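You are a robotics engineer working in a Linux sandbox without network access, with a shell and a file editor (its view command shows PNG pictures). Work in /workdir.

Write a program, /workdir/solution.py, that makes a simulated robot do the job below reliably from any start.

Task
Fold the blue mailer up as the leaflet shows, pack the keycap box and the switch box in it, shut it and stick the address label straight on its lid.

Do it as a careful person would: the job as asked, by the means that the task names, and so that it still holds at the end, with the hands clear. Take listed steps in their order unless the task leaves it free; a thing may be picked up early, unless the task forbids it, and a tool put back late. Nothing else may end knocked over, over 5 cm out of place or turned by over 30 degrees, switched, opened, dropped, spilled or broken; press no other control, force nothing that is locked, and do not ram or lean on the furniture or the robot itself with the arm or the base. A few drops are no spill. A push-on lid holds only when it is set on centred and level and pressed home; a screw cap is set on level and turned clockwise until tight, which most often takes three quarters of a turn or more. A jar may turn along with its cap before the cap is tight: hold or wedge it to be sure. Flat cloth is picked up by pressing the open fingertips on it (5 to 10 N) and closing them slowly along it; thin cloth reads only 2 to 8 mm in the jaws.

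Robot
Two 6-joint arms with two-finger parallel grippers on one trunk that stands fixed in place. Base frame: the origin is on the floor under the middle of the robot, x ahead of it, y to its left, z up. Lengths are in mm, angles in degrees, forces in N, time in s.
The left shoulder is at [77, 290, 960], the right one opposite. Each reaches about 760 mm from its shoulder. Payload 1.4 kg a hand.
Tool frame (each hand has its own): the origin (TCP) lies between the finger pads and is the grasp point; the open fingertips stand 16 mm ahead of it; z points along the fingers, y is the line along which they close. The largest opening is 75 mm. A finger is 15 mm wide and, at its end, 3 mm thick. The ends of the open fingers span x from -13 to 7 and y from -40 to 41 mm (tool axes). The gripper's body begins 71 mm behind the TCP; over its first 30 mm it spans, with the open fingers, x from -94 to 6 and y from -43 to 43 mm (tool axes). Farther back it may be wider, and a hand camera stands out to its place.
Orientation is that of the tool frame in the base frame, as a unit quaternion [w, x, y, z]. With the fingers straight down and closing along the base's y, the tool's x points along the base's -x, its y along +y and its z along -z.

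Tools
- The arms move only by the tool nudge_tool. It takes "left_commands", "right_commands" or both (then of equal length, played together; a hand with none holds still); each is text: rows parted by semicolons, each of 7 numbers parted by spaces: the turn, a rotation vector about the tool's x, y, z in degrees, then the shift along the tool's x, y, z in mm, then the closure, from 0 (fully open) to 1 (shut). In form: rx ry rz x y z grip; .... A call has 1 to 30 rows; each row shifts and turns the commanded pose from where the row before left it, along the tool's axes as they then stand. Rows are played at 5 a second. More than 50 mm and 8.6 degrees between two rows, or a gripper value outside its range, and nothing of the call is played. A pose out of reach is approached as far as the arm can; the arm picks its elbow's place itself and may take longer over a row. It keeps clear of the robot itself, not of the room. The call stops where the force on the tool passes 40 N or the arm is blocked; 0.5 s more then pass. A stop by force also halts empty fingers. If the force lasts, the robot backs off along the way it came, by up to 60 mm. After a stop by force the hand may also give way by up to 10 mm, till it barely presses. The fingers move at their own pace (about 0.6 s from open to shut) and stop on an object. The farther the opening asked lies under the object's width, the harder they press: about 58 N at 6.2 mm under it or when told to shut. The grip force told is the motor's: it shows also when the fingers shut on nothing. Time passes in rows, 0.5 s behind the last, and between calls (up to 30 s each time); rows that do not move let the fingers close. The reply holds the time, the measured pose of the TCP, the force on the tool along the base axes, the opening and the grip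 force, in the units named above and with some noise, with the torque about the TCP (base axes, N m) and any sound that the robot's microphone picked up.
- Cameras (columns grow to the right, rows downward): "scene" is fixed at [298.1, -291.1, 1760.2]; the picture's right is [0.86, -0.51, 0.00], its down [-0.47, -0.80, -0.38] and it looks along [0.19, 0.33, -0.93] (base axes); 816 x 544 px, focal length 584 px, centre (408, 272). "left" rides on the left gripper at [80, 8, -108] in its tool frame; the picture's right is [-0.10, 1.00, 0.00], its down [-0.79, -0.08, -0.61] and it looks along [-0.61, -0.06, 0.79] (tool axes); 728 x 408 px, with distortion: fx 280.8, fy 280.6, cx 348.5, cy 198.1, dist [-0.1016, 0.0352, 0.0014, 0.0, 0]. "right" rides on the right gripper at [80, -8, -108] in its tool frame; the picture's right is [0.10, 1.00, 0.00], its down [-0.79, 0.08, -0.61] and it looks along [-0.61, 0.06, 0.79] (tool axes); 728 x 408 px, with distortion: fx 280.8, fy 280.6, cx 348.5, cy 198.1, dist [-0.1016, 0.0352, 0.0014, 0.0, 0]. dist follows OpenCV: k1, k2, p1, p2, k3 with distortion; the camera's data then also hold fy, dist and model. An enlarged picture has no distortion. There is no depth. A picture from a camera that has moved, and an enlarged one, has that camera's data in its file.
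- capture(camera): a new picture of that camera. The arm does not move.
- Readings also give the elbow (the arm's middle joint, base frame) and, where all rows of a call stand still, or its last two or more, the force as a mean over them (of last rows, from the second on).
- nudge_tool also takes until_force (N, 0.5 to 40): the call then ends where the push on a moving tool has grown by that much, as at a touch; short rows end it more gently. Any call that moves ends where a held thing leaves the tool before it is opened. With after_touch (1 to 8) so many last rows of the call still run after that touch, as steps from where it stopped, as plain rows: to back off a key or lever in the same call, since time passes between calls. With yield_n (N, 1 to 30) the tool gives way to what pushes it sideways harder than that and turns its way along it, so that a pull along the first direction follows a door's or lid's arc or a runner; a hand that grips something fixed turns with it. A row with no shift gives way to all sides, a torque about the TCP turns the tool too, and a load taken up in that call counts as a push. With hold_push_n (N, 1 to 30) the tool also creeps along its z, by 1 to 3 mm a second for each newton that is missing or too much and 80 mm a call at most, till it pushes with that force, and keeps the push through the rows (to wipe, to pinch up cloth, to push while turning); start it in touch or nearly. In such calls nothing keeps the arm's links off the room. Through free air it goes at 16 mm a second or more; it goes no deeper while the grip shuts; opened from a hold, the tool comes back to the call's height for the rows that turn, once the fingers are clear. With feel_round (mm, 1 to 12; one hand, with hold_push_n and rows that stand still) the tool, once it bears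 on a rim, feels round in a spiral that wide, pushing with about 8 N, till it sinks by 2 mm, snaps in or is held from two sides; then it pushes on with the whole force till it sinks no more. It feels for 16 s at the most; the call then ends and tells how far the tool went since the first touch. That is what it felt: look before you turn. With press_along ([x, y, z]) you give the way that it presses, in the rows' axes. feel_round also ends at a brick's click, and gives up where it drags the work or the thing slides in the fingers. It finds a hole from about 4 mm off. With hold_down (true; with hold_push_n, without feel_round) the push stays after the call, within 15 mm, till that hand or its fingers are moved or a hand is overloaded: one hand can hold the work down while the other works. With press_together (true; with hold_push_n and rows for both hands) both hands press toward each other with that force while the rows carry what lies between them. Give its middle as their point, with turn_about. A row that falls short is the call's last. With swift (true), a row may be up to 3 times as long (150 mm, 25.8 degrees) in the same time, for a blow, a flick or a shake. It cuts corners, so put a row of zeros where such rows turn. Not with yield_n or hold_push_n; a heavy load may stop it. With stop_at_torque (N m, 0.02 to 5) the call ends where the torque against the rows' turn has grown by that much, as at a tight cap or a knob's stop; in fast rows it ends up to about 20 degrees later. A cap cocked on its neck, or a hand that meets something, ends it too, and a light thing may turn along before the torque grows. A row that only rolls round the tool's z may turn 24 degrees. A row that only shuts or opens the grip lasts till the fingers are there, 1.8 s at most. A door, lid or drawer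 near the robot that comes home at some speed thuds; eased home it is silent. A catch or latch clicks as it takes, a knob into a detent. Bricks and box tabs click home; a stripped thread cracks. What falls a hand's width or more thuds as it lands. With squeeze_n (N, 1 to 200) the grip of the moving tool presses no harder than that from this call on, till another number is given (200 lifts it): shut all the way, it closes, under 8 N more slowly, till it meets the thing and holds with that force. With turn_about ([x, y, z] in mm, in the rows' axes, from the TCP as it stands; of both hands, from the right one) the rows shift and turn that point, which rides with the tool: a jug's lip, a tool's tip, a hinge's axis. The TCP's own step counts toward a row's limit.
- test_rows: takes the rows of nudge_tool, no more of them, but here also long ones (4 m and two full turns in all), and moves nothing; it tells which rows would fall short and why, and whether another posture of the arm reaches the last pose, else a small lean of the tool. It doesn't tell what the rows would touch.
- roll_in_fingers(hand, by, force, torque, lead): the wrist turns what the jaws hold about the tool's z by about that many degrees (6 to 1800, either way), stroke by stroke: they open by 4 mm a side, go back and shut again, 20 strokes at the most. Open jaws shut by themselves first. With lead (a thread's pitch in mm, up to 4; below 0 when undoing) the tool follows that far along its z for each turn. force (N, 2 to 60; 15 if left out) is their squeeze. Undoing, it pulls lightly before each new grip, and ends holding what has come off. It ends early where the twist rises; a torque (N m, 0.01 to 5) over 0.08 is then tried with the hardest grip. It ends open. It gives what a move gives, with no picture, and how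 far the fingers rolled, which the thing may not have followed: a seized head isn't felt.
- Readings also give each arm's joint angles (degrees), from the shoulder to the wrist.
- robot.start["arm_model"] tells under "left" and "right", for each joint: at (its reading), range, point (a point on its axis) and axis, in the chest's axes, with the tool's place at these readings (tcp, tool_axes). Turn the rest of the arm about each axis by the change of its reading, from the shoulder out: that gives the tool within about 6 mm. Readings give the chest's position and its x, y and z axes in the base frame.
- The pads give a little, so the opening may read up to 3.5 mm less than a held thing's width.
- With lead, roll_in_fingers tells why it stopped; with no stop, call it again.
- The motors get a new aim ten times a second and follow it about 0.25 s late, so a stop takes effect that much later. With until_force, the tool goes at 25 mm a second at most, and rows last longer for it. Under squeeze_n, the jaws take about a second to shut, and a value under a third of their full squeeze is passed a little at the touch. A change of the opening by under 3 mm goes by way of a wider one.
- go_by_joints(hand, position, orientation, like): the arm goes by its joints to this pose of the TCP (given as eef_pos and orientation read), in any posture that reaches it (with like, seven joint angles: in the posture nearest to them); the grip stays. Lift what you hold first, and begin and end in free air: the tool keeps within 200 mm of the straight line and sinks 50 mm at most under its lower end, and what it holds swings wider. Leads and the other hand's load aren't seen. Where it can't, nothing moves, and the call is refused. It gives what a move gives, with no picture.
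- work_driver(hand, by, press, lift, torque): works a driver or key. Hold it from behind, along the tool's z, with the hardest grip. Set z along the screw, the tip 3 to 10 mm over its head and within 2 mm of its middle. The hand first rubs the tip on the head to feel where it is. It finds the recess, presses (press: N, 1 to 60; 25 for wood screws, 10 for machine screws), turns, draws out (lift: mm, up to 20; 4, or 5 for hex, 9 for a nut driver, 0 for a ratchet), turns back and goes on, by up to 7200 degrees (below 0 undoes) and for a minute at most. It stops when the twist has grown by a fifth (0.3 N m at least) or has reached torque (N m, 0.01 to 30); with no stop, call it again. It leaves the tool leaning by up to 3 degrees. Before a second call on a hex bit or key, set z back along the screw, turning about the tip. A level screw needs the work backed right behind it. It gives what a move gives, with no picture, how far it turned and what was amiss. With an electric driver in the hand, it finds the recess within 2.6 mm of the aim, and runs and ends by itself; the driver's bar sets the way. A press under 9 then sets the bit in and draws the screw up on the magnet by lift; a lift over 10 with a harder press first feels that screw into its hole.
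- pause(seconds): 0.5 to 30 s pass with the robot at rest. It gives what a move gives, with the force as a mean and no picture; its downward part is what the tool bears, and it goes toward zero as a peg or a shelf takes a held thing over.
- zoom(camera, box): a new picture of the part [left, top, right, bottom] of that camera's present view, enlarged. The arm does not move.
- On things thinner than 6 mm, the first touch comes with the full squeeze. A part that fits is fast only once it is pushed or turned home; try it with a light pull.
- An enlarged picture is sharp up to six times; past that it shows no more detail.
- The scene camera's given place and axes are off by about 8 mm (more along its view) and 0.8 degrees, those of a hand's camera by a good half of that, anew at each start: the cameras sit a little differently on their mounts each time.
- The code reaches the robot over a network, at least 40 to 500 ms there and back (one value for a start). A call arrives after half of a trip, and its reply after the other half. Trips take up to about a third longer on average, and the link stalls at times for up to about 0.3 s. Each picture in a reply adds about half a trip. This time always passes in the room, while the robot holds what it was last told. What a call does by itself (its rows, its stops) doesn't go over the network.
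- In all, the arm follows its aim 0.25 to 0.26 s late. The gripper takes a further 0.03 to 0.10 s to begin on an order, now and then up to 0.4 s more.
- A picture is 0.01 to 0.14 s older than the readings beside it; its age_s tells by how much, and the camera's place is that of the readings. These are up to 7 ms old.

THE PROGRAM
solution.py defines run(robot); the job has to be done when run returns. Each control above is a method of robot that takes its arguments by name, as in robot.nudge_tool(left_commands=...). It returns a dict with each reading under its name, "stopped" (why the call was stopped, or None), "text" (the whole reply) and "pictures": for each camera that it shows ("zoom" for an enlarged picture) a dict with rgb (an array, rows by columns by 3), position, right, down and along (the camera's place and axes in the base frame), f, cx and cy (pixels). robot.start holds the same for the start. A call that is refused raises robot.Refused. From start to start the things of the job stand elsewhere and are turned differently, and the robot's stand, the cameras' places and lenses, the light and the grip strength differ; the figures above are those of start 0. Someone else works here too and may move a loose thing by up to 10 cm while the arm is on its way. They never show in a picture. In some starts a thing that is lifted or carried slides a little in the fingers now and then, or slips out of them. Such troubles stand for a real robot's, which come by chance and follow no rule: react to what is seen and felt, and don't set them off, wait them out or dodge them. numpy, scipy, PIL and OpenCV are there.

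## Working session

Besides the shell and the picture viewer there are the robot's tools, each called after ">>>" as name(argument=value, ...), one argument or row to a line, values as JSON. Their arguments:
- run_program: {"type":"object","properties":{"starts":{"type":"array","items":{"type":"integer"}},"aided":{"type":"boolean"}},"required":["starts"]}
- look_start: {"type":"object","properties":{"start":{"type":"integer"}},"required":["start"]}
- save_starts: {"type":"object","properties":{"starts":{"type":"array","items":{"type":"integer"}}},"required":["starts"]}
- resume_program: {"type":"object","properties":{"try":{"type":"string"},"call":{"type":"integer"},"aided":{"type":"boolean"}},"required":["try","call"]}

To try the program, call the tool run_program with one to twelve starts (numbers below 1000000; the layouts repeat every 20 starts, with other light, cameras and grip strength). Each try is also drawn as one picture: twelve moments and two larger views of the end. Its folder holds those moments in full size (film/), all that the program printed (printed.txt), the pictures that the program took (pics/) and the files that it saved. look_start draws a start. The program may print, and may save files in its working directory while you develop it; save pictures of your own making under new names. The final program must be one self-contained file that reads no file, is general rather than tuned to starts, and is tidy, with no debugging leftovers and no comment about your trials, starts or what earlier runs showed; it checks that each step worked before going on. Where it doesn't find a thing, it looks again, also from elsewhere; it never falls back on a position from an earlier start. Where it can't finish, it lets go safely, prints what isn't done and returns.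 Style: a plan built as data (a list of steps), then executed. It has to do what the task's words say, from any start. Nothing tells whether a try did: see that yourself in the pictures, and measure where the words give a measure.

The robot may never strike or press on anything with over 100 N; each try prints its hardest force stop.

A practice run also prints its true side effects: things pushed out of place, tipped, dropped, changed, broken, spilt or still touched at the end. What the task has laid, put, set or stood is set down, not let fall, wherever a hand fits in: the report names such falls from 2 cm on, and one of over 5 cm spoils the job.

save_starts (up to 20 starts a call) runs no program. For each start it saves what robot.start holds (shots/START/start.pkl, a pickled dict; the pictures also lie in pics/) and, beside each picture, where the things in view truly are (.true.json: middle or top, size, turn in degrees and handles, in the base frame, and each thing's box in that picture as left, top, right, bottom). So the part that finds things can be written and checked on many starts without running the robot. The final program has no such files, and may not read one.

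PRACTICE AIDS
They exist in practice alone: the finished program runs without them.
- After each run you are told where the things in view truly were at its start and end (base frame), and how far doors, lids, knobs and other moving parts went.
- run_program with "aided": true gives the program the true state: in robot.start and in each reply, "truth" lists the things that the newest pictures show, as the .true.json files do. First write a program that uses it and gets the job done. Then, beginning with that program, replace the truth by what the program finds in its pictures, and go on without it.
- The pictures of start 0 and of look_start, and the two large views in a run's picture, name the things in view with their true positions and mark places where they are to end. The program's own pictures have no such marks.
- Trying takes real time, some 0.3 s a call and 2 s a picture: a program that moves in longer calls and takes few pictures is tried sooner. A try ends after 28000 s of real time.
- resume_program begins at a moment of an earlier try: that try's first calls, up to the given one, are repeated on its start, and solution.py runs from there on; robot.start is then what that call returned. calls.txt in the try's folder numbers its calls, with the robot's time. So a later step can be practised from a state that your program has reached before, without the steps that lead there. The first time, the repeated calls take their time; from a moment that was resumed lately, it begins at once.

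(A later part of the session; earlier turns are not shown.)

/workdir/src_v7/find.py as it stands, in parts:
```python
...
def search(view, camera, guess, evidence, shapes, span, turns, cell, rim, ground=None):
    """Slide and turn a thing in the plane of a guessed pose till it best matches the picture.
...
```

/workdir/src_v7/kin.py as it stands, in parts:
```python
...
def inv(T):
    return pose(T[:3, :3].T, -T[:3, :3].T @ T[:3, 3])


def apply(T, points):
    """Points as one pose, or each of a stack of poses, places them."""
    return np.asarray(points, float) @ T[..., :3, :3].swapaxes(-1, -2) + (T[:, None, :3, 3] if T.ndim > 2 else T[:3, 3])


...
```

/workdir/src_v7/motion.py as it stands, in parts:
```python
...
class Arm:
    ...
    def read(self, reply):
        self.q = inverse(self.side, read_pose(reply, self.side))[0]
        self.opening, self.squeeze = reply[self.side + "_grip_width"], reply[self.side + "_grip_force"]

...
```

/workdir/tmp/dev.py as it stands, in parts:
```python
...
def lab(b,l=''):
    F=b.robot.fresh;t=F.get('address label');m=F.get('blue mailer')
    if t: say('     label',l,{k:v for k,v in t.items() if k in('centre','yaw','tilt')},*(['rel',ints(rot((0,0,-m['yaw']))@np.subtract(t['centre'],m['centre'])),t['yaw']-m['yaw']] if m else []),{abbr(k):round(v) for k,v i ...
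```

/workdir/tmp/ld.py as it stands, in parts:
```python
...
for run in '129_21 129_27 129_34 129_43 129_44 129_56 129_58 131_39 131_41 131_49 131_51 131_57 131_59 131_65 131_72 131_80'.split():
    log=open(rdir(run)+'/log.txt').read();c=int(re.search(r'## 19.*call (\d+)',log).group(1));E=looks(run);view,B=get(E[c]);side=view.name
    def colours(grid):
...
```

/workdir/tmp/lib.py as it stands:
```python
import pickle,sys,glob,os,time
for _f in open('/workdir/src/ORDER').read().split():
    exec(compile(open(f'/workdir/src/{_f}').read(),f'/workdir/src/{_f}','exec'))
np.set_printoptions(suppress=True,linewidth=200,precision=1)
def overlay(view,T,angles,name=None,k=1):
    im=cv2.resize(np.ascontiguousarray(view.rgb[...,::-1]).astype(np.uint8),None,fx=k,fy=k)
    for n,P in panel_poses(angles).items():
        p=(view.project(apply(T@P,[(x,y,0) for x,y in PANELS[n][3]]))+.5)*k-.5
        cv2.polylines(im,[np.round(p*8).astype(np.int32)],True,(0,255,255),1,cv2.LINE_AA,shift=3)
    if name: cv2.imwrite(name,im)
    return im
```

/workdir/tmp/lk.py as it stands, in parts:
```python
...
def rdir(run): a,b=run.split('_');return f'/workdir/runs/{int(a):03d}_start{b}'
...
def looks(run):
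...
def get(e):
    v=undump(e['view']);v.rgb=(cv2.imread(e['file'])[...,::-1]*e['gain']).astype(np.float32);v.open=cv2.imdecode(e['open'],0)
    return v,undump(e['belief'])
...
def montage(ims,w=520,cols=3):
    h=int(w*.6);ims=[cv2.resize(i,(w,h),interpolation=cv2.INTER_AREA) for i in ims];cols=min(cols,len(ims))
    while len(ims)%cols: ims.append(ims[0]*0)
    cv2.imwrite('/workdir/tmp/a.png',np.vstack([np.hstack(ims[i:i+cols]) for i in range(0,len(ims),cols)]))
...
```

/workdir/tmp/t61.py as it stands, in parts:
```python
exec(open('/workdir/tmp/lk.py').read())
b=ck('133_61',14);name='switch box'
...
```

```bash
cd /workdir && B=133 W=150 TO=17 ./show 17 11 | head -50; B=133 W=150 TO=18 ./show 18 62 | head -40
```

```text
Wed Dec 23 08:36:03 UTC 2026
=== runs/133_start11
## 17 fold the left wing in call 412 t 925.8 cpu 89
   chose (-48,30)
  414 r 118-0 346,55,-101 err 0,-5,-1 
     right pinch 419 aim 48,22,164 is 47,23,165 lag [ 0.1 -0.6  0.2  0.4  0.4  0.2] w 2.1 F 1,0,-1
   site 346,55,-101 16
  422 l 40-0 347,53,-101 err -0,-7,-1 TILT 2 
     left pinch 426 aim -44,48,105 is -47,51,100 lag [ 0.5 -1.3  0.7  0.3 -1.2  0.8] w 9.2 F 5,2,-2
  430 r UNSEEN 139-0 350,50,-101 err -3,-8,-1 LW=95/95
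  431 s UNSEEN 60-12 352,52,-101 err -1,-6,-1 
  437 s 77-11 352,52,-101 err -1,-6,-1 tuck=59/58
  439 l UNSEEN 158-6 353,52,-101 err -0,-6,-1 
  442 r UNSEEN 139-6 353,52,-101 err -0,-6,-1 
TROUBLE 17 Trouble("the mailer can't be made out") ['fold_wing:self.confirm(other, [wing], 84, 120, "th', 'confirm:self.inspect(side, scans)', 'inspec
  447 s 83-13 352,52,-101 err -1,-6,-1 tuck=55/58
  449 r UNSEEN 10-0 352,52,-101 err -1,-6,-1 
  450 s UNSEEN 83-14 352,52,-101 err -1,-6,-1 
  454 s 87-11 352,52,-101 err -1,-6,-1 tuck=54/58
  456 l UNSEEN 162-6 352,52,-101 err -1,-6,-1 lid=6/2 tuck=54/58
  459 r UNSEEN 143-7 352,52,-101 err -1,-6,-1 lid=6/2 tuck=54/58 LW=98/95
TROUBLE 17 Trouble("the mailer can't be made out") ['fold_wing:return self.confirm(other, [wing], 84, 1', 'confirm:self.inspect(side, scans)', 'inspec
  464 s 105-13 352,52,-101 err -1,-6,-1 tuck=53/58
  466 r UNSEEN 12-0 352,52,-101 err -1,-6,-1 tuck=53/58
  467 s UNSEEN 104-12 352,52,-101 err -1,-6,-1 tuck=52/58
  471 s 101-12 352,52,-101 err -1,-6,-1 tuck=51/58
  473 l UNSEEN 152-7 352,52,-101 err -1,-6,-1 lid=6/2 tuck=52/58
  476 r 154-7 352,52,-101 err -1,-6,-1 lid=6/2 tuck=52/58
## 18 shut the lid call 476 t 1041.2 cpu 108
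   chose ('left',)
  479 l 115-11 352,52,-101 err -1,-6,-1 front=84/86 lid=6/2
     left pinch 484 aim -42,-53,30 is -43,-54,29 lag [ 0.1 -0.7  0.4 -0.3  0.6  0.3] w 2.4 F 2,-1,0
   site 365,70,-71 16
  486 s 131-13 367,72,-72 err 3,-4,-1 front=82/86 lid=6/2 tuck=55 LW=95/95
  489 l 41-0 367,72,-72 err 3,-4,-1 front=82/86 lid=6/2
  496 l UNSEEN 100-45 367,72,-72 err -7,-4,0 front=82/89 lid=6/91 tuck=55/88
  498 s 128-20 373,69,-73 err -1,-7,-1 lid=88 tuck=87
## 19 take the label call 500 t 1118.7 cpu 125
   chose ((110,0,40),('right',-58,0))
  504 l 161-2 373,69,-73 err -1,-7,-1 front=89/89 lid=91/91
   site 425,70,-73 16
  507 s 78-2 424,69,-72 err -2,-8,-0 
  511 r 64-3 424,69,-72 err -2,-8,-0 
  516 r 55-4 425,74,-72 err -3,-4,-1 
     right pinch 523 aim 0,-24,7 is 2,-25,8 lag [0.3 0.6 0.1 0.2 0.3 0.8] w 0.6 F 1,0,2
## 20 lay the label on the lid call 526 t 1176.4 cpu 135
  528 r 101-5 426,71,-71 err -2,-7,-0 
  539 s 139-7 425,69,-72 err -2,-8,-1 
## 21 press the label on call 540 t 1201.4 cpu 136
  542 l 71-4 425,69,-72 err -2,-8,-1 
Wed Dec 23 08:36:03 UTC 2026
=== runs/133_start62
## 18 shut the lid call 513 t 916.2 cpu 118
   chose ('left',)
  515 l 130-17 400,84,-84 err -7,-2,0 lid=3/2 tuck=57/57 LW=86/90 RT=83/88
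     left pinch 520 aim -42,-53,30 is -43,-53,29 lag [-0.2  0.3 -0.6 -0.4  0.3  0.3] w 2.2 F -1,1,0
   site 380,85,-61 16
  523 s 126-4 379,87,-61 err -8,1,1 LW=86/90 RW=92 RT=83/88 RI=96/91
  526 l 31-1 379,87,-61 err -8,1,1 LW=86/90 RT=83/88 RI=96/91
  533 l 96-27 391,89,-62 err -1,1,1 front=84/89 lid=20/92 tuck=66/88 LW=86/90 RT=83/88
  534 l UNSEEN 98-27 392,88,-62 err -0,0,1 front=84/89 lid=20/92 tuck=66/88 LW=86/90 RT=83/88
  536 s UNSEEN 132-126 392,88,-62 err -0,0,1 LW=86/90
  540 s 126-6 382,87,-63 err -10,-1,0 front=90 lid=79 tuck=88 LW=86/90
  542 l UNSEEN 74-1 382,87,-63 err -10,-1,0 lid=78/92 LW=86/90 RT=83/88
  545 r UNSEEN 92-11 382,87,-63 err -10,-1,0 lid=79/92 LW=86/90 RT=83/88
  548 l UNSEEN 76-48 382,87,-63 err -10,-1,0 lid=78/92 LW=86/90 RT=83/88
  551 r UNSEEN 41-29 382,87,-63 err -10,-1,0 lid=78/92 LW=86/90 RT=83/88 RI=96/92
TROUBLE 18 Trouble("the mailer can't be made out") ['shut:self.confirm(side, ["left wing", "right ', 'confirm:self.inspect(side, scans)', 'inspect:rai
  556 s 125-8 382,87,-62 err -10,-1,1 LW=86/90
  559 l 43-4 382,87,-62 err -10,-1,1 lid=87/92 LW=86/90 RT=83/88 RI=96/92
  564 l 50-5 385,87,-63 err -10,-2,1 lid=87/92 LW=86/90 RT=83/88 RI=96/92
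## 19 take the label call 566 t 1039.5 cpu 160
   chose ((90,15,40),('right',-45,20))
     right pinch 574 aim 0,-24,7 is 0,-22,9 lag [ 0.5  0.6 -0.4  0.5  0.1  0.7] w 0.2 F -1,-4,-0
## 20 lay the label on the lid call 577 t 1054.3 cpu 162
  579 r 65-3 385,87,-63 err -10,-2,1 lid=91/92 LW=95/90 RW=95/92 RT=83/88 RI=96/92
  590 s 126-4 385,87,-63 err -10,-1,1 LW=95/90
## 21 press the label on call 591 t 1072.9 cpu 163
  593 l 82-4 385,87,-63 err -10,-1,1 LW=95/90 RT=83/88 RI=96/92
  597 l 160-5 385,87,-63 err -10,-1,1 front=88/87 LW=95/90 RT=83/88 RI=96/92
  601 l 153-4 385,87,-63 err -10,-1,1 LW=95/90 RT=83/88 RI=96/92
  607 s 127-0 386,87,-63 err -9,-1,1 LW=95/90
## 22 DONE call 608 t 1090.8 cpu 164
     label  {'centre': [402.0, 65.0, 798.0], 'yaw': -64.0, 'tilt': 3} rel 24,-4,57 0.0 {'front': 87}
```

```bash
cd /workdir && cat src/find.py && sed -n '/^def scan_crease/,/^def /p;/^class Fit/,/^def /p' src/vision.py src/belief.py; FIT=0 W=500 C=3 python3 tmp/lk.py 133_11:430,437,439,442,476,449
```

```text
# ---------------------------------------------------------------- finding things

BOXES = {"keycap box": ((46, 86, 17), is_teal), "switch box": ((42, 76, 17), is_orange)}
LABEL = (56, 80)
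FEEDER = (120, 118, 75)
LABEL_TO_FEEDER = 43.0
WORKSPACE = (440.0, 10.0, -90.0)
TABLE_Z = 740.0


def standing(site, height=CARD / 2):
    """The level pose over the table at a site (x, y and yaw), or at each of a stack of sites."""
    site = np.asarray(site, float)
    return pose(Rotation.from_rotvec(np.radians(site * Z)).as_matrix(), site * (1, 1, 0) + (TABLE_Z + height) * Z)


def site_of(T):
    return np.array([T[0, 3], T[1, 3], np.degrees(np.arctan2(T[1, 0], T[0, 0]))])


def rectangle(width, depth, y=0.0, z=0.0):
    return np.array([(-1, -1, 0), (1, -1, 0), (1, 1, 0), (-1, 1, 0)]) * (width / 2, depth / 2, 0) + (0, y, z)


def cuboid(size):
    """The corners of a box that hangs below its frame's origin."""
    return np.r_[rectangle(*size[:2]), rectangle(*size[:2], z=-size[2])]


def plan_view(view, T, half, cell):
    """The picture redrawn on the xy plane of a pose in the camera (rows along y, columns along x), and where it is open."""
    y, x = np.mgrid[-half:half + 1, -half:half + 1] * cell
    points = apply(T, np.stack([x, y, 0 * x], -1))
    pixels = view.project(points)
    pixels[points[..., 2] < 0.45 * np.linalg.norm(points, axis=-1)] = -10
    return view.sample(pixels), view.shows(pixels)


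def white_balance(view):
    """The gains that give the table its standard colour in a camera's pictures."""
    image, shown = plan_view(view, inv(view.told) @ standing(WORKSPACE), 55, 5.0)
    wood = image[shown & is_wood(image)]
    return WOOD / np.median(wood, 0) if len(wood) > 100 else np.ones(3)


def search(view, camera, guess, evidence, shapes, span, turns, cell, rim, ground=None):
    """Slide and turn a thing in the plane of a guessed pose till it best matches the picture.

    evidence(rgb) is above 0 on the thing and below 0 off it; it is weighed on the shapes and on a rim or ground round them.
    Gives the pose and the match, which is 1 at best.
    """
    eye = apply(inv(guess), camera[:3, 3])

    def seen(shape, turn):
        points = shape @ rot((0, 0, turn)).T
        return (eye + (points - eye) * eye[2] / (eye[2] - points[:, 2:]))[:, :2] / cell

    everything = np.concatenate(shapes + ([] if ground is None else [ground]))
    width, slack = int(rim / cell + 0.5), int(span / cell)
    size = int(max(np.abs(seen(everything, turn)).max() for turn in turns)) + width + 1
    image, shown = plan_view(view, inv(camera) @ guess, size + slack, cell)
    weights = (evidence(image) * shown).astype(np.float32)
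    best = (-np.inf,)
    for turn in turns:
        inside = np.zeros((2 * size + 1, 2 * size + 1), np.float32)
        for shape in shapes:
            cv2.fillConvexPoly(inside, cv2.convexHull(np.int32((seen(shape, turn) + size) * 16)), 1.0, shift=4)
        around = cv2.dilate(inside, np.ones((2 * width + 1, 2 * width + 1)))
        if ground is not None:
            cv2.fillConvexPoly(around, np.int32(seen(ground, turn) + size), 1.0)
        around = np.maximum(around - inside, 0)
        match = cv2.matchTemplate(weights, (inside / inside.sum() - around / around.sum()) / 2, cv2.TM_CCORR)
        row, column = np.unravel_index(match.argmax(), match.shape)
        best = max(best, (match.max(), (column - slack) * cell, (row - slack) * cell, turn))
    return guess @ pose(rot((0, 0, best[3])), (best[1], best[2], 0)), best[0]


def refine(view, camera, guess, evidence, shapes):
    return search(view, camera, guess, evidence, shapes, 10, np.arange(-7, 8), 0.7, 5)


def find_mailer(view, camera, guess, angles, span, turns):
    shapes = [apply(P, EDGES[name][0]) for name, P in panel_poses(angles).items()]
    return search(view, camera, guess, lambda rgb: 1.0 * is_blue(rgb) - is_wood(rgb), shapes, span, turns, 5.0, 15)


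def find_box(view, camera, guess, name, span):
    """The pose of a box's top and the match."""
    size, coloured = BOXES[name]

    def evidence(rgb):
        mask = coloured(rgb).astype(np.uint8)
        for contour in cv2.findContours(mask, cv2.RETR_EXTERNAL, cv2.CHAIN_APPROX_SIMPLE)[0]:
            cv2.fillConvexPoly(mask, cv2.convexHull(contour), 1)
        return 2.0 * mask - 1

    rough = search(view, camera, guess, evidence, [cuboid(size)], span, np.arange(-90, 90, 7.5), 3.0, 9)[0]
    return refine(view, camera, rough, evidence, [cuboid(size)])


def shine(rgb):
    return np.log(cv2.morphologyEx(rgb.min(-1), cv2.MORPH_CLOSE, np.ones((7, 7))) / WOOD[2] + 0.5) - 0.5


def find_label(view, camera, guess, span, turns, on_feeder=False):
    """The pose of the label and the match."""
    def paper(rgb):
        return np.where(is_white(rgb), 1.0, np.where(is_wood(rgb), -0.5, -1.0))

    ground = rectangle(*FEEDER[:2], y=LABEL_TO_FEEDER) if on_feeder else None
    rough, match = search(view, camera, guess, paper, [rectangle(*LABEL)], span, turns, 3.0, 9, ground)
    return refine(view, camera, rough, shine, [rectangle(*LABEL)])[0], match


def range_label(view, camera, label):
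    """The pose of the label, moved along the line of sight till it has its size in the picture."""
    guesses = [pose(p=share * (label - camera)[:3, 3]) @ label for share in np.arange(-0.1, 0.07, 0.01)]
    return max((search(view, camera, guess, shine, [rectangle(*LABEL)], 6, np.arange(-2, 3), 0.7, 3) for guess in guesses), key=lambda find: find[1])[0]


def find_fingertip(view, near, up):
    """The pixel of a dark fingertip's apex in front of blue card, near a guess; None if it isn't plain."""
    scale = view.focal[0] / 150
    across = np.array([-up[1], up[0]])
    along, aside = np.arange(-22, 14, 0.1), np.arange(-18, 18, 0.1)
    pixels = near + scale * (along[:, None, None] * up + aside[None, :, None] * across)
    patch = cv2.GaussianBlur(view.sample(pixels), (0, 0), 1.5)
    blueness = patch[..., 2] - patch[..., 0]
    finger = chroma(patch)[0] < 0.62 * np.median(chroma(patch[-100:])[0])
    _, blobs = cv2.connectedComponents(cv2.morphologyEx(finger.astype(np.uint8), cv2.MORPH_OPEN, np.ones((7, 7))))
    roots = blobs[0][blobs[0] > 0]
    if not len(roots) or np.median(blueness[-100:]) < 15:
        return None
    rows, columns = np.nonzero(blobs == np.bincount(roots).argmax())
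    end = rows > rows.max() - 15
    if rows.max() > len(along) - 10 or np.ptp(columns[end]) > 50:
        return None
    return pixels[rows.max(), int(round(columns[end].mean()))]
class Fit:
    """How many edge samples were found in a picture, and how many clash with it: they lie on bare wood or amid the blue."""

    def __init__(self, view, pixels, normals, found):
        self.found, self.clashes = found.sum(), 0
        if not found.all():
            line = view.sample(pixels[~found, None] + np.arange(-6, 7, 3)[:, None] * normals[~found, None])
            self.clashes = (is_wood(line[:, :2]).all(1) | is_blue(line).all(1)).sum()
        self.good = self.found >= max(30, min(0.5 * len(found), 5.5 * self.clashes))
        self.wrong = self.clashes > max(30, self.found)
        self.score = self.found - 2 * self.clashes


def fit_outline(view, model, x, reaches):
def scan_crease(view, T, angles, crease, candidates):
    """The candidate angle of a crease that explains most of the picture's edges; None if its panel shows at none."""
    scale = view.focal[0] / np.linalg.norm(T[:3, 3])
    own = np.concatenate([[name == crease or name.endswith(crease + " ear")] * len(EDGES[name][0]) for name in PANELS])
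    scores, counts = [], []
    for angle in candidates:
        chosen, pixels, normals = outline_points(view, T, {**angles, crease: angle})
        found = np.isfinite(find_edges(view, pixels, normals, max(2, round(1.5 * scale))))
        crowding = np.maximum(1 - cdist(pixels[found], pixels[found]) / (6 * scale), 0).sum(1)
        scores.append((1 / crowding).sum() - 0.4 * (~found).sum())
        counts.append((found & own[chosen]).sum())
    best = ndimage.convolve1d(scores, (0.2, 0.6, 0.2)).argmax()
    return candidates[best] if counts[best] >= 4 else None


def twist(x):
```

View /workdir/tmp/a.png

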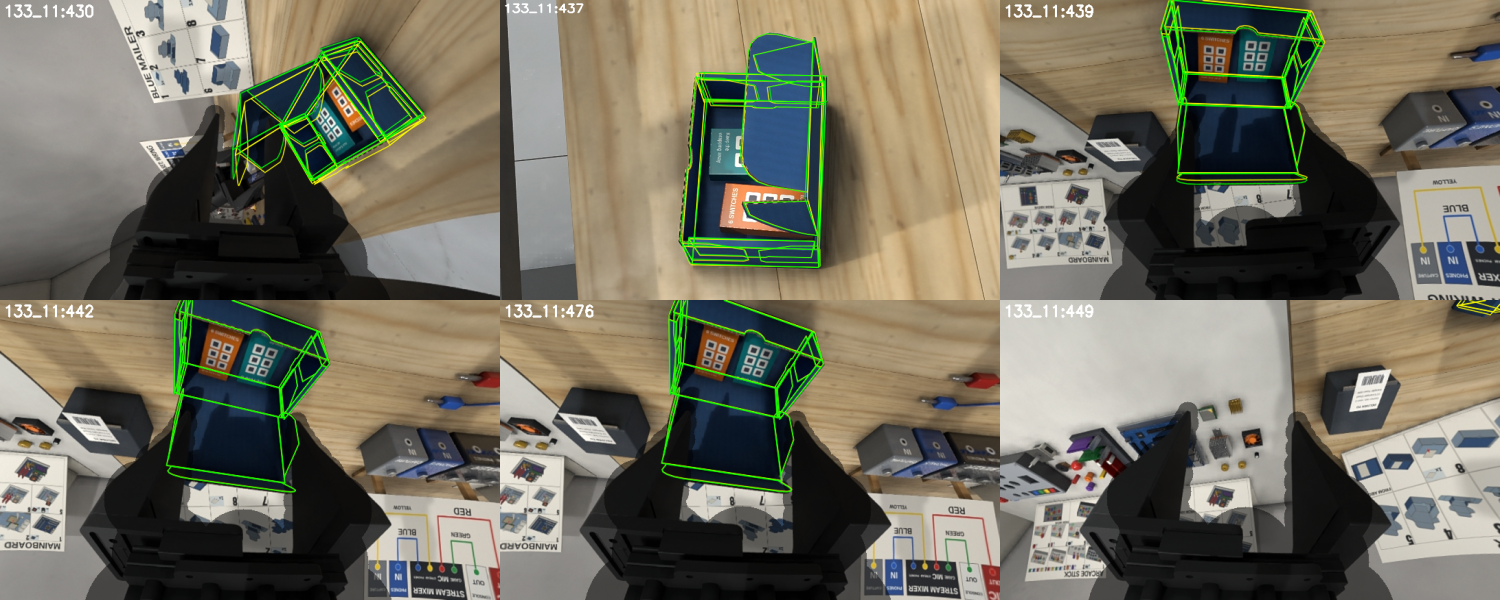

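```bash
cd /workdir && for d in runs/133_*; do echo "$d $(sed -n '/^## 19/,/^## 21/p' $d/log.txt | grep -E 'chose|pinch|^  [0-9]+ [rl] ' | awk '/chose/{c=$2} /pinch/{p=$7; n=1; next} n==1{e=$6; n=0} END{print c,p,e}') $(grep '     label' $d/log.txt | sed 's/.*rel//' | cut -c1-14) drag=$(sed -n '/^## 19/,/^## 20/p' $d/log.txt | grep -c site)"; done; cat > tmp/tl.py <<'E'
exec(open('/workdir/tmp/lk.py').read())
import re
ims=[]
for s in (69,11,14,62,77,75):
    log=open(rdir(f'133_{s}')+'/log.txt').read();n=int(re.search(r'## 20 .*? call (\d+)',log).group(1))
    E=looks(f'133_{s}');k=min(k for k in E if k>n)
    v,B=get(E[k]);im=np.ascontiguousarray(v.rgb[...,::-1].clip(0,255)).astype(np.uint8);cv2.putText(im,f'{s}:{k}',(5,22),0,.7,(255,255,255),2);ims.append(im)
    t=E[k]['truth'].get('address label');print(s,t and apply(inv(E[k]['tools']['right']),t['centre']).round(),t and t['tilt'])
montage(ims,520,3)
E
python3 tmp/tl.py
```

```text
runs/133_start11 ((110,0,40),('right',-58,0)) 2,-25,8 -2,-7,-0  17,7,57 -1.0  drag=1
runs/133_start14 ((90,15,40),('right',-52,0)) 2,-25,8 1,3,1  20,5,57 0.0 { drag=1
runs/133_start46 ((90,15,40),('right',-58,10)) 1,-23,7 3,-8,-0  13,2,57 0.0 { drag=0
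runs/133_start50 ((90,15,40),('right',-58,0)) 2,-25,7 -0,-4,-1  18,4,57 -1.0  drag=1
runs/133_start61     drag=0
runs/133_start62 ((90,15,40),('right',-45,20)) 0,-22,9 -10,-2,1  24,-4,57 0.0  drag=0
runs/133_start67 ((110,0,40),('right',-58,20)) 1,-25,6 5,1,-0  16,4,57 0.0 { drag=0
runs/133_start68 ((90,15,40),('right',-58,10)) 0,-24,8 -2,-3,1  18,0,56 0.0 { drag=1
runs/133_start69 ((90,15,40),('right',-58,-20)) 2,-26,7 -1,-1,-0  drag=1
runs/133_start75 ((90,15,40),('right',-52,10)) 1,-24,8 -2,-3,-1  17,-1,57 0.0  drag=0
runs/133_start77 ((110,0,40),('right',-45,10)) -2,-24,9 err  20,-2,57 -2.0 drag=1
runs/133_start79 ((90,15,40),('right',-52,10)) 0,-23,7 -1,5,0  13,2,57 0.0 { drag=1
69 [-14.   1.  49.] 45
11 [-12.   0.  51.] 45
14 [ 3.  4. 48.] 45
62 [13. -4. 43.] 45
77 [12. -1. 49.] 44
75 [ 2. -2. 46.] 44
```

View /workdir/tmp/a.png

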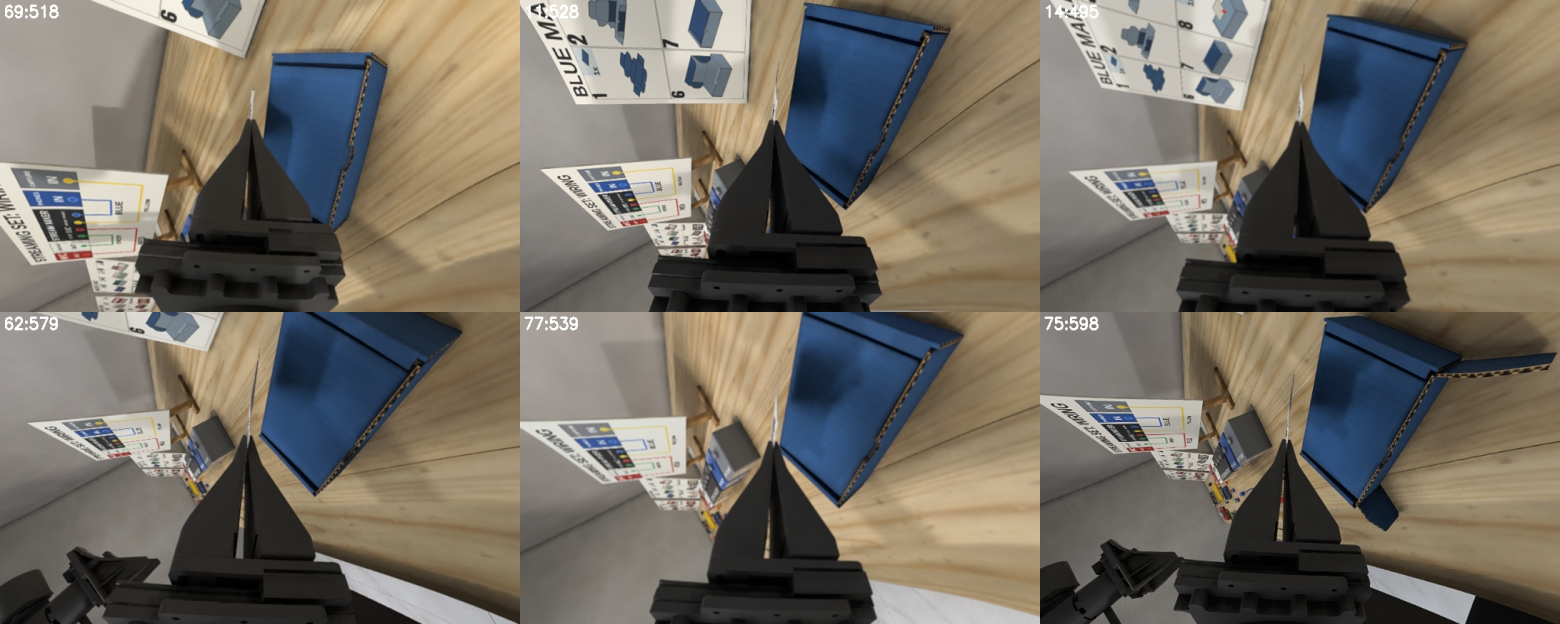

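```bash
cd /workdir && B=133 W=170 TO=12 SKIP=pinch ./show 5 75 | head -90; RAW=1 W=500 C=3 python3 tmp/lk.py 133_75:-1,-3,-4
```

```text
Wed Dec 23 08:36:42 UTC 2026
=== runs/133_start75
## 5 raise the front wall call 119 t 222.1 cpu 25
   chose ((15,48,5),16,'left')
  121 l 97-0 294,17,-15 err -2,-0,0 
   site 275,10,-15 16
  126 s 200-0 282,20,-15 err -1,-0,-0 tuck=92/92
  129 l 102-0 282,20,-15 err -1,-0,1 tuck=67/66
TROUBLE 5 NoRoom() ['raise_front:camera = self.push_front() if self.angle', 'push_front:self.bring(work(stance, lean, side), bra', 'bring:self.shift(work, site.place)']
  137 s 235-0 284,16,-16 err -2,-0,0 
  156 s 237-0 284,16,-16 err -2,-0,0 
  181 s 237-0 284,16,-16 err -2,-0,0 
   chose ((15,48,5),16,'right')
  183 l 95-0 284,16,-16 err -2,-0,0 
   site 284,16,-16 16
  191 l 96-0 286,17,-16 err -0,-0,-0 
TROUBLE 5 NoRoom() ['raise_front:camera = self.push_front() if self.angle', 'push_front:self.bring(work(stance, lean, side), bra', 'bring:self.shift(work, site.place)']
  202 s 237-0 283,14,-17 err -1,-1,-0 
  221 s 235-0 283,14,-17 err -1,-1,-0 
   chose ((15,48,5),28,'right')
  223 l 93-0 283,14,-17 err -1,-1,-0 
   site 320,145,-115 -8
  227 s 138-0 318,139,-115 err -2,-2,-0 tuck=90/90
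   site 320,145,-115 -8
  229 s 133-0 321,145,-115 err -1,-3,-0 
   site 321,145,-115 -8
  232 l 104-1 321,145,-115 err 1,-4,-0 tuck=68
   ! 234 ['right hand out of reach, approached as far as the arm can: row 11 (row 11: the arm would meet the other arm; short by 27.0 mm and 3.0 degrees)']
TROUBLE 5 Stopped('the right arm was stopped (out of reach)') ['raise_front:camera = self.push_front() if self.angle', 'push_front:self.approach(side, way)', 'approach:se
   RESET 239 right [ 0.8  1.2 -2.5  2.  -0.4 -0.2]
  243 s 288-0 319,146,-115 err -1,-3,-0 tuck=64
   chose ((0,36,-5),28,'left')
  246 l 86-0 320,146,-115 err -0,-3,-0 
   site 320,70,-70 -6
  253 s 193-0 321,72,-71 err -1,-1,0 tuck=90/90
   site 321,72,-71 -6
  257 r 129-0 321,71,-71 err 4,-1,-0 tuck=66
  260 l 96-0 320,71,-71 err 3,-1,-0 
  269 l 85-0 328,71,-73 err 8,-4,-0 front=86/92 LFE=0/-34 RFE=0/-34
## 6 stand the tuck flap up call 269 t 471.7 cpu 61
## 7 lift the lid call 269 t 471.7 cpu 61
  271 l 81-27 327,71,-73 err 7,-4,-0 front=87/92 LFE=0/-34 RFE=0/-34
   site 275,40,-118 3
  278 s 218-1 278,44,-118 err -1,-2,-0 LFE=0/-34 RFE=0/-34
   site 278,44,-118 -1
  281 r UNSEEN 28-79 278,44,-118 err -1,-1,-0 LFE=0/-34
  282 r 110-11 286,46,-119 err 7,1,-1 front=84/86 LFE=0/-34
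   chose ((0,32,22),18,'right')
   site 286,46,-119 5
  289 l 148-39 288,39,-118 err 3,-0,0 tuck=90/90 LFE=0/-33
## 8 raise the back wall call 295 t 531.4 cpu 73
   chose ((0,32,22),18,'right')
   site 395,25,-103 6
  297 s 136-17 369,25,-103 err -2,-1,0 front=86/86 back=52/50 tuck=47/55
   site 395,25,-110 4
  299 s 127-16 395,24,-110 err -2,-1,-0 tuck=47/55
   site 395,24,-110 5
  301 l UNSEEN 113-34 395,24,-110 err -2,-1,-0 tuck=47/55 LFE=0/-33
  309 r 140-13 403,21,-108 err -1,-2,-0 back=80/79 lid=8/13 tuck=12/7 LFE=0/-33
## 9 fold the left ears in call 309 t 571.2 cpu 81
  311 r UNSEEN 126-49 403,21,-108 err -1,-2,-0 LFE=0/-33 RFE=0/-33
   site 380,40,-101 16
  316 s 194-0 386,39,-101 err -2,-2,-1 front=80/85 lid=13/12 tuck=6 LFE=0/-33 RFE=0/-33
  319 l UNSEEN 64-18 386,39,-101 err 1,-1,-1 front=88/87 LFE=0/-33 RFE=0/-33
  324 l UNSEEN 35-7 386,39,-101 err 1,-2,-1 LFE=90 RFE=0/-33
  330 r UNSEEN 200-21 384,38,-101 err -1,-2,-1 back=64/63 LFE=90/-34 LBE=100/99 RFE=0/-33
  332 s 325-35 383,38,-101 err -2,-2,-1 LFE=108/-34
## 10 fold the right ears in call 332 t 621.7 cpu 90
  334 l UNSEEN 99-30 383,38,-101 err -2,-2,-1 LFE=108/-34 RFE=0/-33
   site 335,115,-71 10
  341 s 217-18 339,114,-71 err -1,-2,0 LFE=108/-34 RFE=0/-33
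  344 r UNSEEN 75-27 339,114,-71 err 1,-2,0 LFE=108/-34 RFE=0/-33
  349 r 56-2 339,113,-71 err 2,-3,-0 LFE=108/-34 RFE=90
  355 l UNSEEN 205-15 338,116,-71 err 1,-0,0 RFE=90/-34 RBE=93/92
  357 s 351-31 335,114,-71 err -2,-2,0 RFE=91/-34
## 11 fold the left side call 357 t 675.7 cpu 99
   chose (57,)
  359 l UNSEEN 105-33 335,114,-71 err -2,-2,0 LFE=108/-34 RFE=91/-34
   site 350,-5,-123 15
  366 s 239-17 351,-3,-123 err -2,-2,-0 LFE=108/-34 RFE=91/-34
  369 r UNSEEN 52-18 351,-3,-123 err -2,-2,-0 LFE=108/-34
   ! 383 ['heard: click']
  387 l UNSEEN 71-21 351,-3,-123 err -5,2,1 front=89/78 back=90/87 lid=0/1 LFE=90/-45 LBE=90/89 LO=90/90 LT=83/82 LI=96/97
  389 s 188-21 354,-6,-124 err -2,-1,0 front=79/78 lid=-5/1 RFE=91/-33
## 12 fold the right side call 389 t 746.3 cpu 108
```

View /workdir/tmp/a.png

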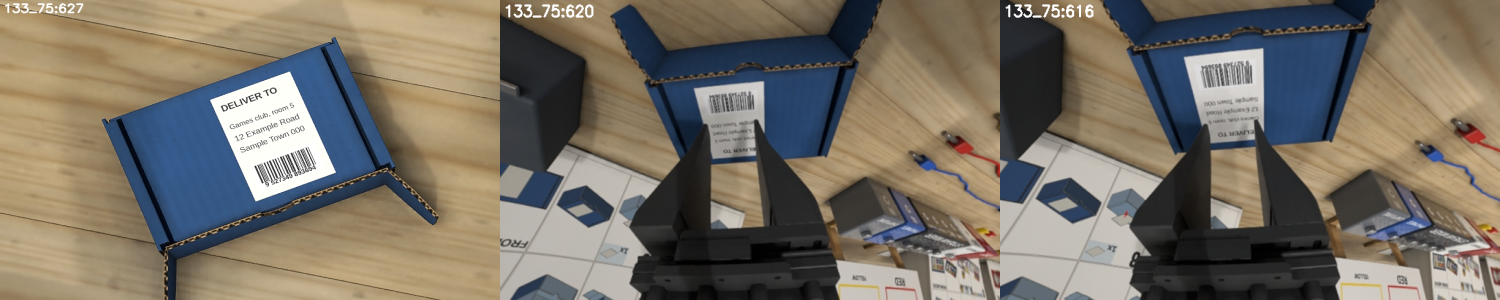

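```bash
cd /workdir && sed -n 1,45p src/model.py; grep -o "[LR]FE=0/-[0-9]*" runs/133_*/log.txt runs/131_*/log.txt | sort -u | awk -F: '{a[$1]=a[$1]" "$2} END{for(k in a) print k,a[k]}' | cut -c1-120; RAW=1 W=380 C=4 python3 tmp/lk.py $(for s in 62 68 69 75 79 67 77 11 14 50 46; do echo 133_$s:-1; done)
```

```text
# ---------------------------------------------------------------- the mailer's cut
# Mailer frame: origin in the middle of the floor panel, x to the right, y to the back, z up.

CARD = 2.9


def both_halves(right_half):
    return right_half + [(-x, y) for x, y in right_half[::-1]]


def make_panels():
    """name: (parent, hinge point, hinge axis, outline), all as in the flat blank."""
    notch = [(10.5 * np.sin(a), -107.1 + 10.5 * np.cos(a)) for a in np.radians([12, 38, 64, 90])]
    corner = [(43.2 + 21 * np.cos(a), 233.7 + 21 * np.sin(a)) for a in np.radians([0, 22.5, 45, 67.5, 90])]
    panels = {
        "floor": (None, None, None, both_halves([(80.25, -50.5), (80.25, 50.5)])),
        "front": ("floor", (0, -50.5, 0), (-1, 0, 0), both_halves(notch + [(76.85, -107.1), (76.85, -50.5)])),
        "back": ("floor", (0, 50.5, 0), (1, 0, 0), both_halves([(76.85, 50.5), (76.85, 107.3)])),
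        "lid": ("back", (0, 107.3, 0), (1, 0, 0), both_halves([(69.3, 107.3), (69.3, 204.7)])),
        "tuck": ("lid", (0, 204.7, 0), (1, 0, 0), both_halves([(64.2, 204.7)] + corner)),
    }
    ear = [(76.85, 53.4), (118.6, 53.4), (122.6, 57.5), (122.6, 88.6), (97.5, 103.2), (76.85, 104.4)]
    sided = {
        "front ear": ("front", 76.85, [(x, -y) for x, y in ear[::-1]]),
        "back ear": ("back", 76.85, ear),
        "wing": ("lid", 69.1, [(69.1, 109.5), (76.8, 110.6), (82.4, 113.1), (91.5, 119.2), (100, 127.5),
                               (110.3, 140.5), (116, 150.4), (116, 180.9), (69.1, 197.8)]),
        "outer": ("floor", 80.25, [(80.25, -50.5), (85, -51.9), (137.3, -51.9), (137.3, 51.9), (85, 51.9), (80.25, 50.5)]),
        "top": ("outer", 137.3, [(137.3, -47.7), (144.05, -47.7), (144.05, 47.7), (137.3, 47.7)]),
        "inner": ("top", 144.05, [(144.05, -47.7), (197.9, -44.5), (197.9, -10.3), (200.9, -7.7),
                                  (200.9, 7.7), (197.9, 10.3), (197.9, 44.5), (144.05, 47.7)]),
    }
    for side, s in (("left", -1), ("right", 1)):
        for name, (parent, x, outline) in sided.items():
            parent = f"{side} {parent}" if parent in sided else parent
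            panels[f"{side} {name}"] = (parent, (s * x, 0, 0), (0, -s, 0), [(s * u, v) for u, v in outline[::s]])
    return panels


PANELS = make_panels()
CREASES = [name for name in PANELS if name != "floor"]


runs/131_start59/log.txt  LFE=0/-12 RFE=0/-12
runs/133_start79/log.txt  LFE=0/-9 RFE=0/-9
runs/131_start51/log.txt  LFE=0/-8 RFE=0/-8
runs/133_start46/log.txt  LFE=0/-8 RFE=0/-8
runs/131_start49/log.txt  LFE=0/-7 RFE=0/-7
runs/133_start62/log.txt  LFE=0/-9 RFE=0/-9
runs/131_start48/log.txt  LFE=0/-14 RFE=0/-14
runs/131_start39/log.txt  LFE=0/-10 RFE=0/-10 RFE=0/-11
runs/133_start11/log.txt  LFE=0/-6 RFE=0/-6 RFE=0/-7
runs/131_start65/log.txt  LFE=0/-8 RFE=0/-8
runs/133_start69/log.txt  LFE=0/-4 RFE=0/-4
runs/133_start68/log.txt  LFE=0/-12 RFE=0/-12
runs/131_start72/log.txt  LFE=0/-11 RFE=0/-11
runs/133_start67/log.txt  LFE=0/-12 RFE=0/-11 RFE=0/-12
runs/131_start80/log.txt  LFE=0/-9 RFE=0/-10 RFE=0/-9
runs/133_start75/log.txt  LFE=0/-33 LFE=0/-34 RFE=0/-33 RFE=0/-34
```

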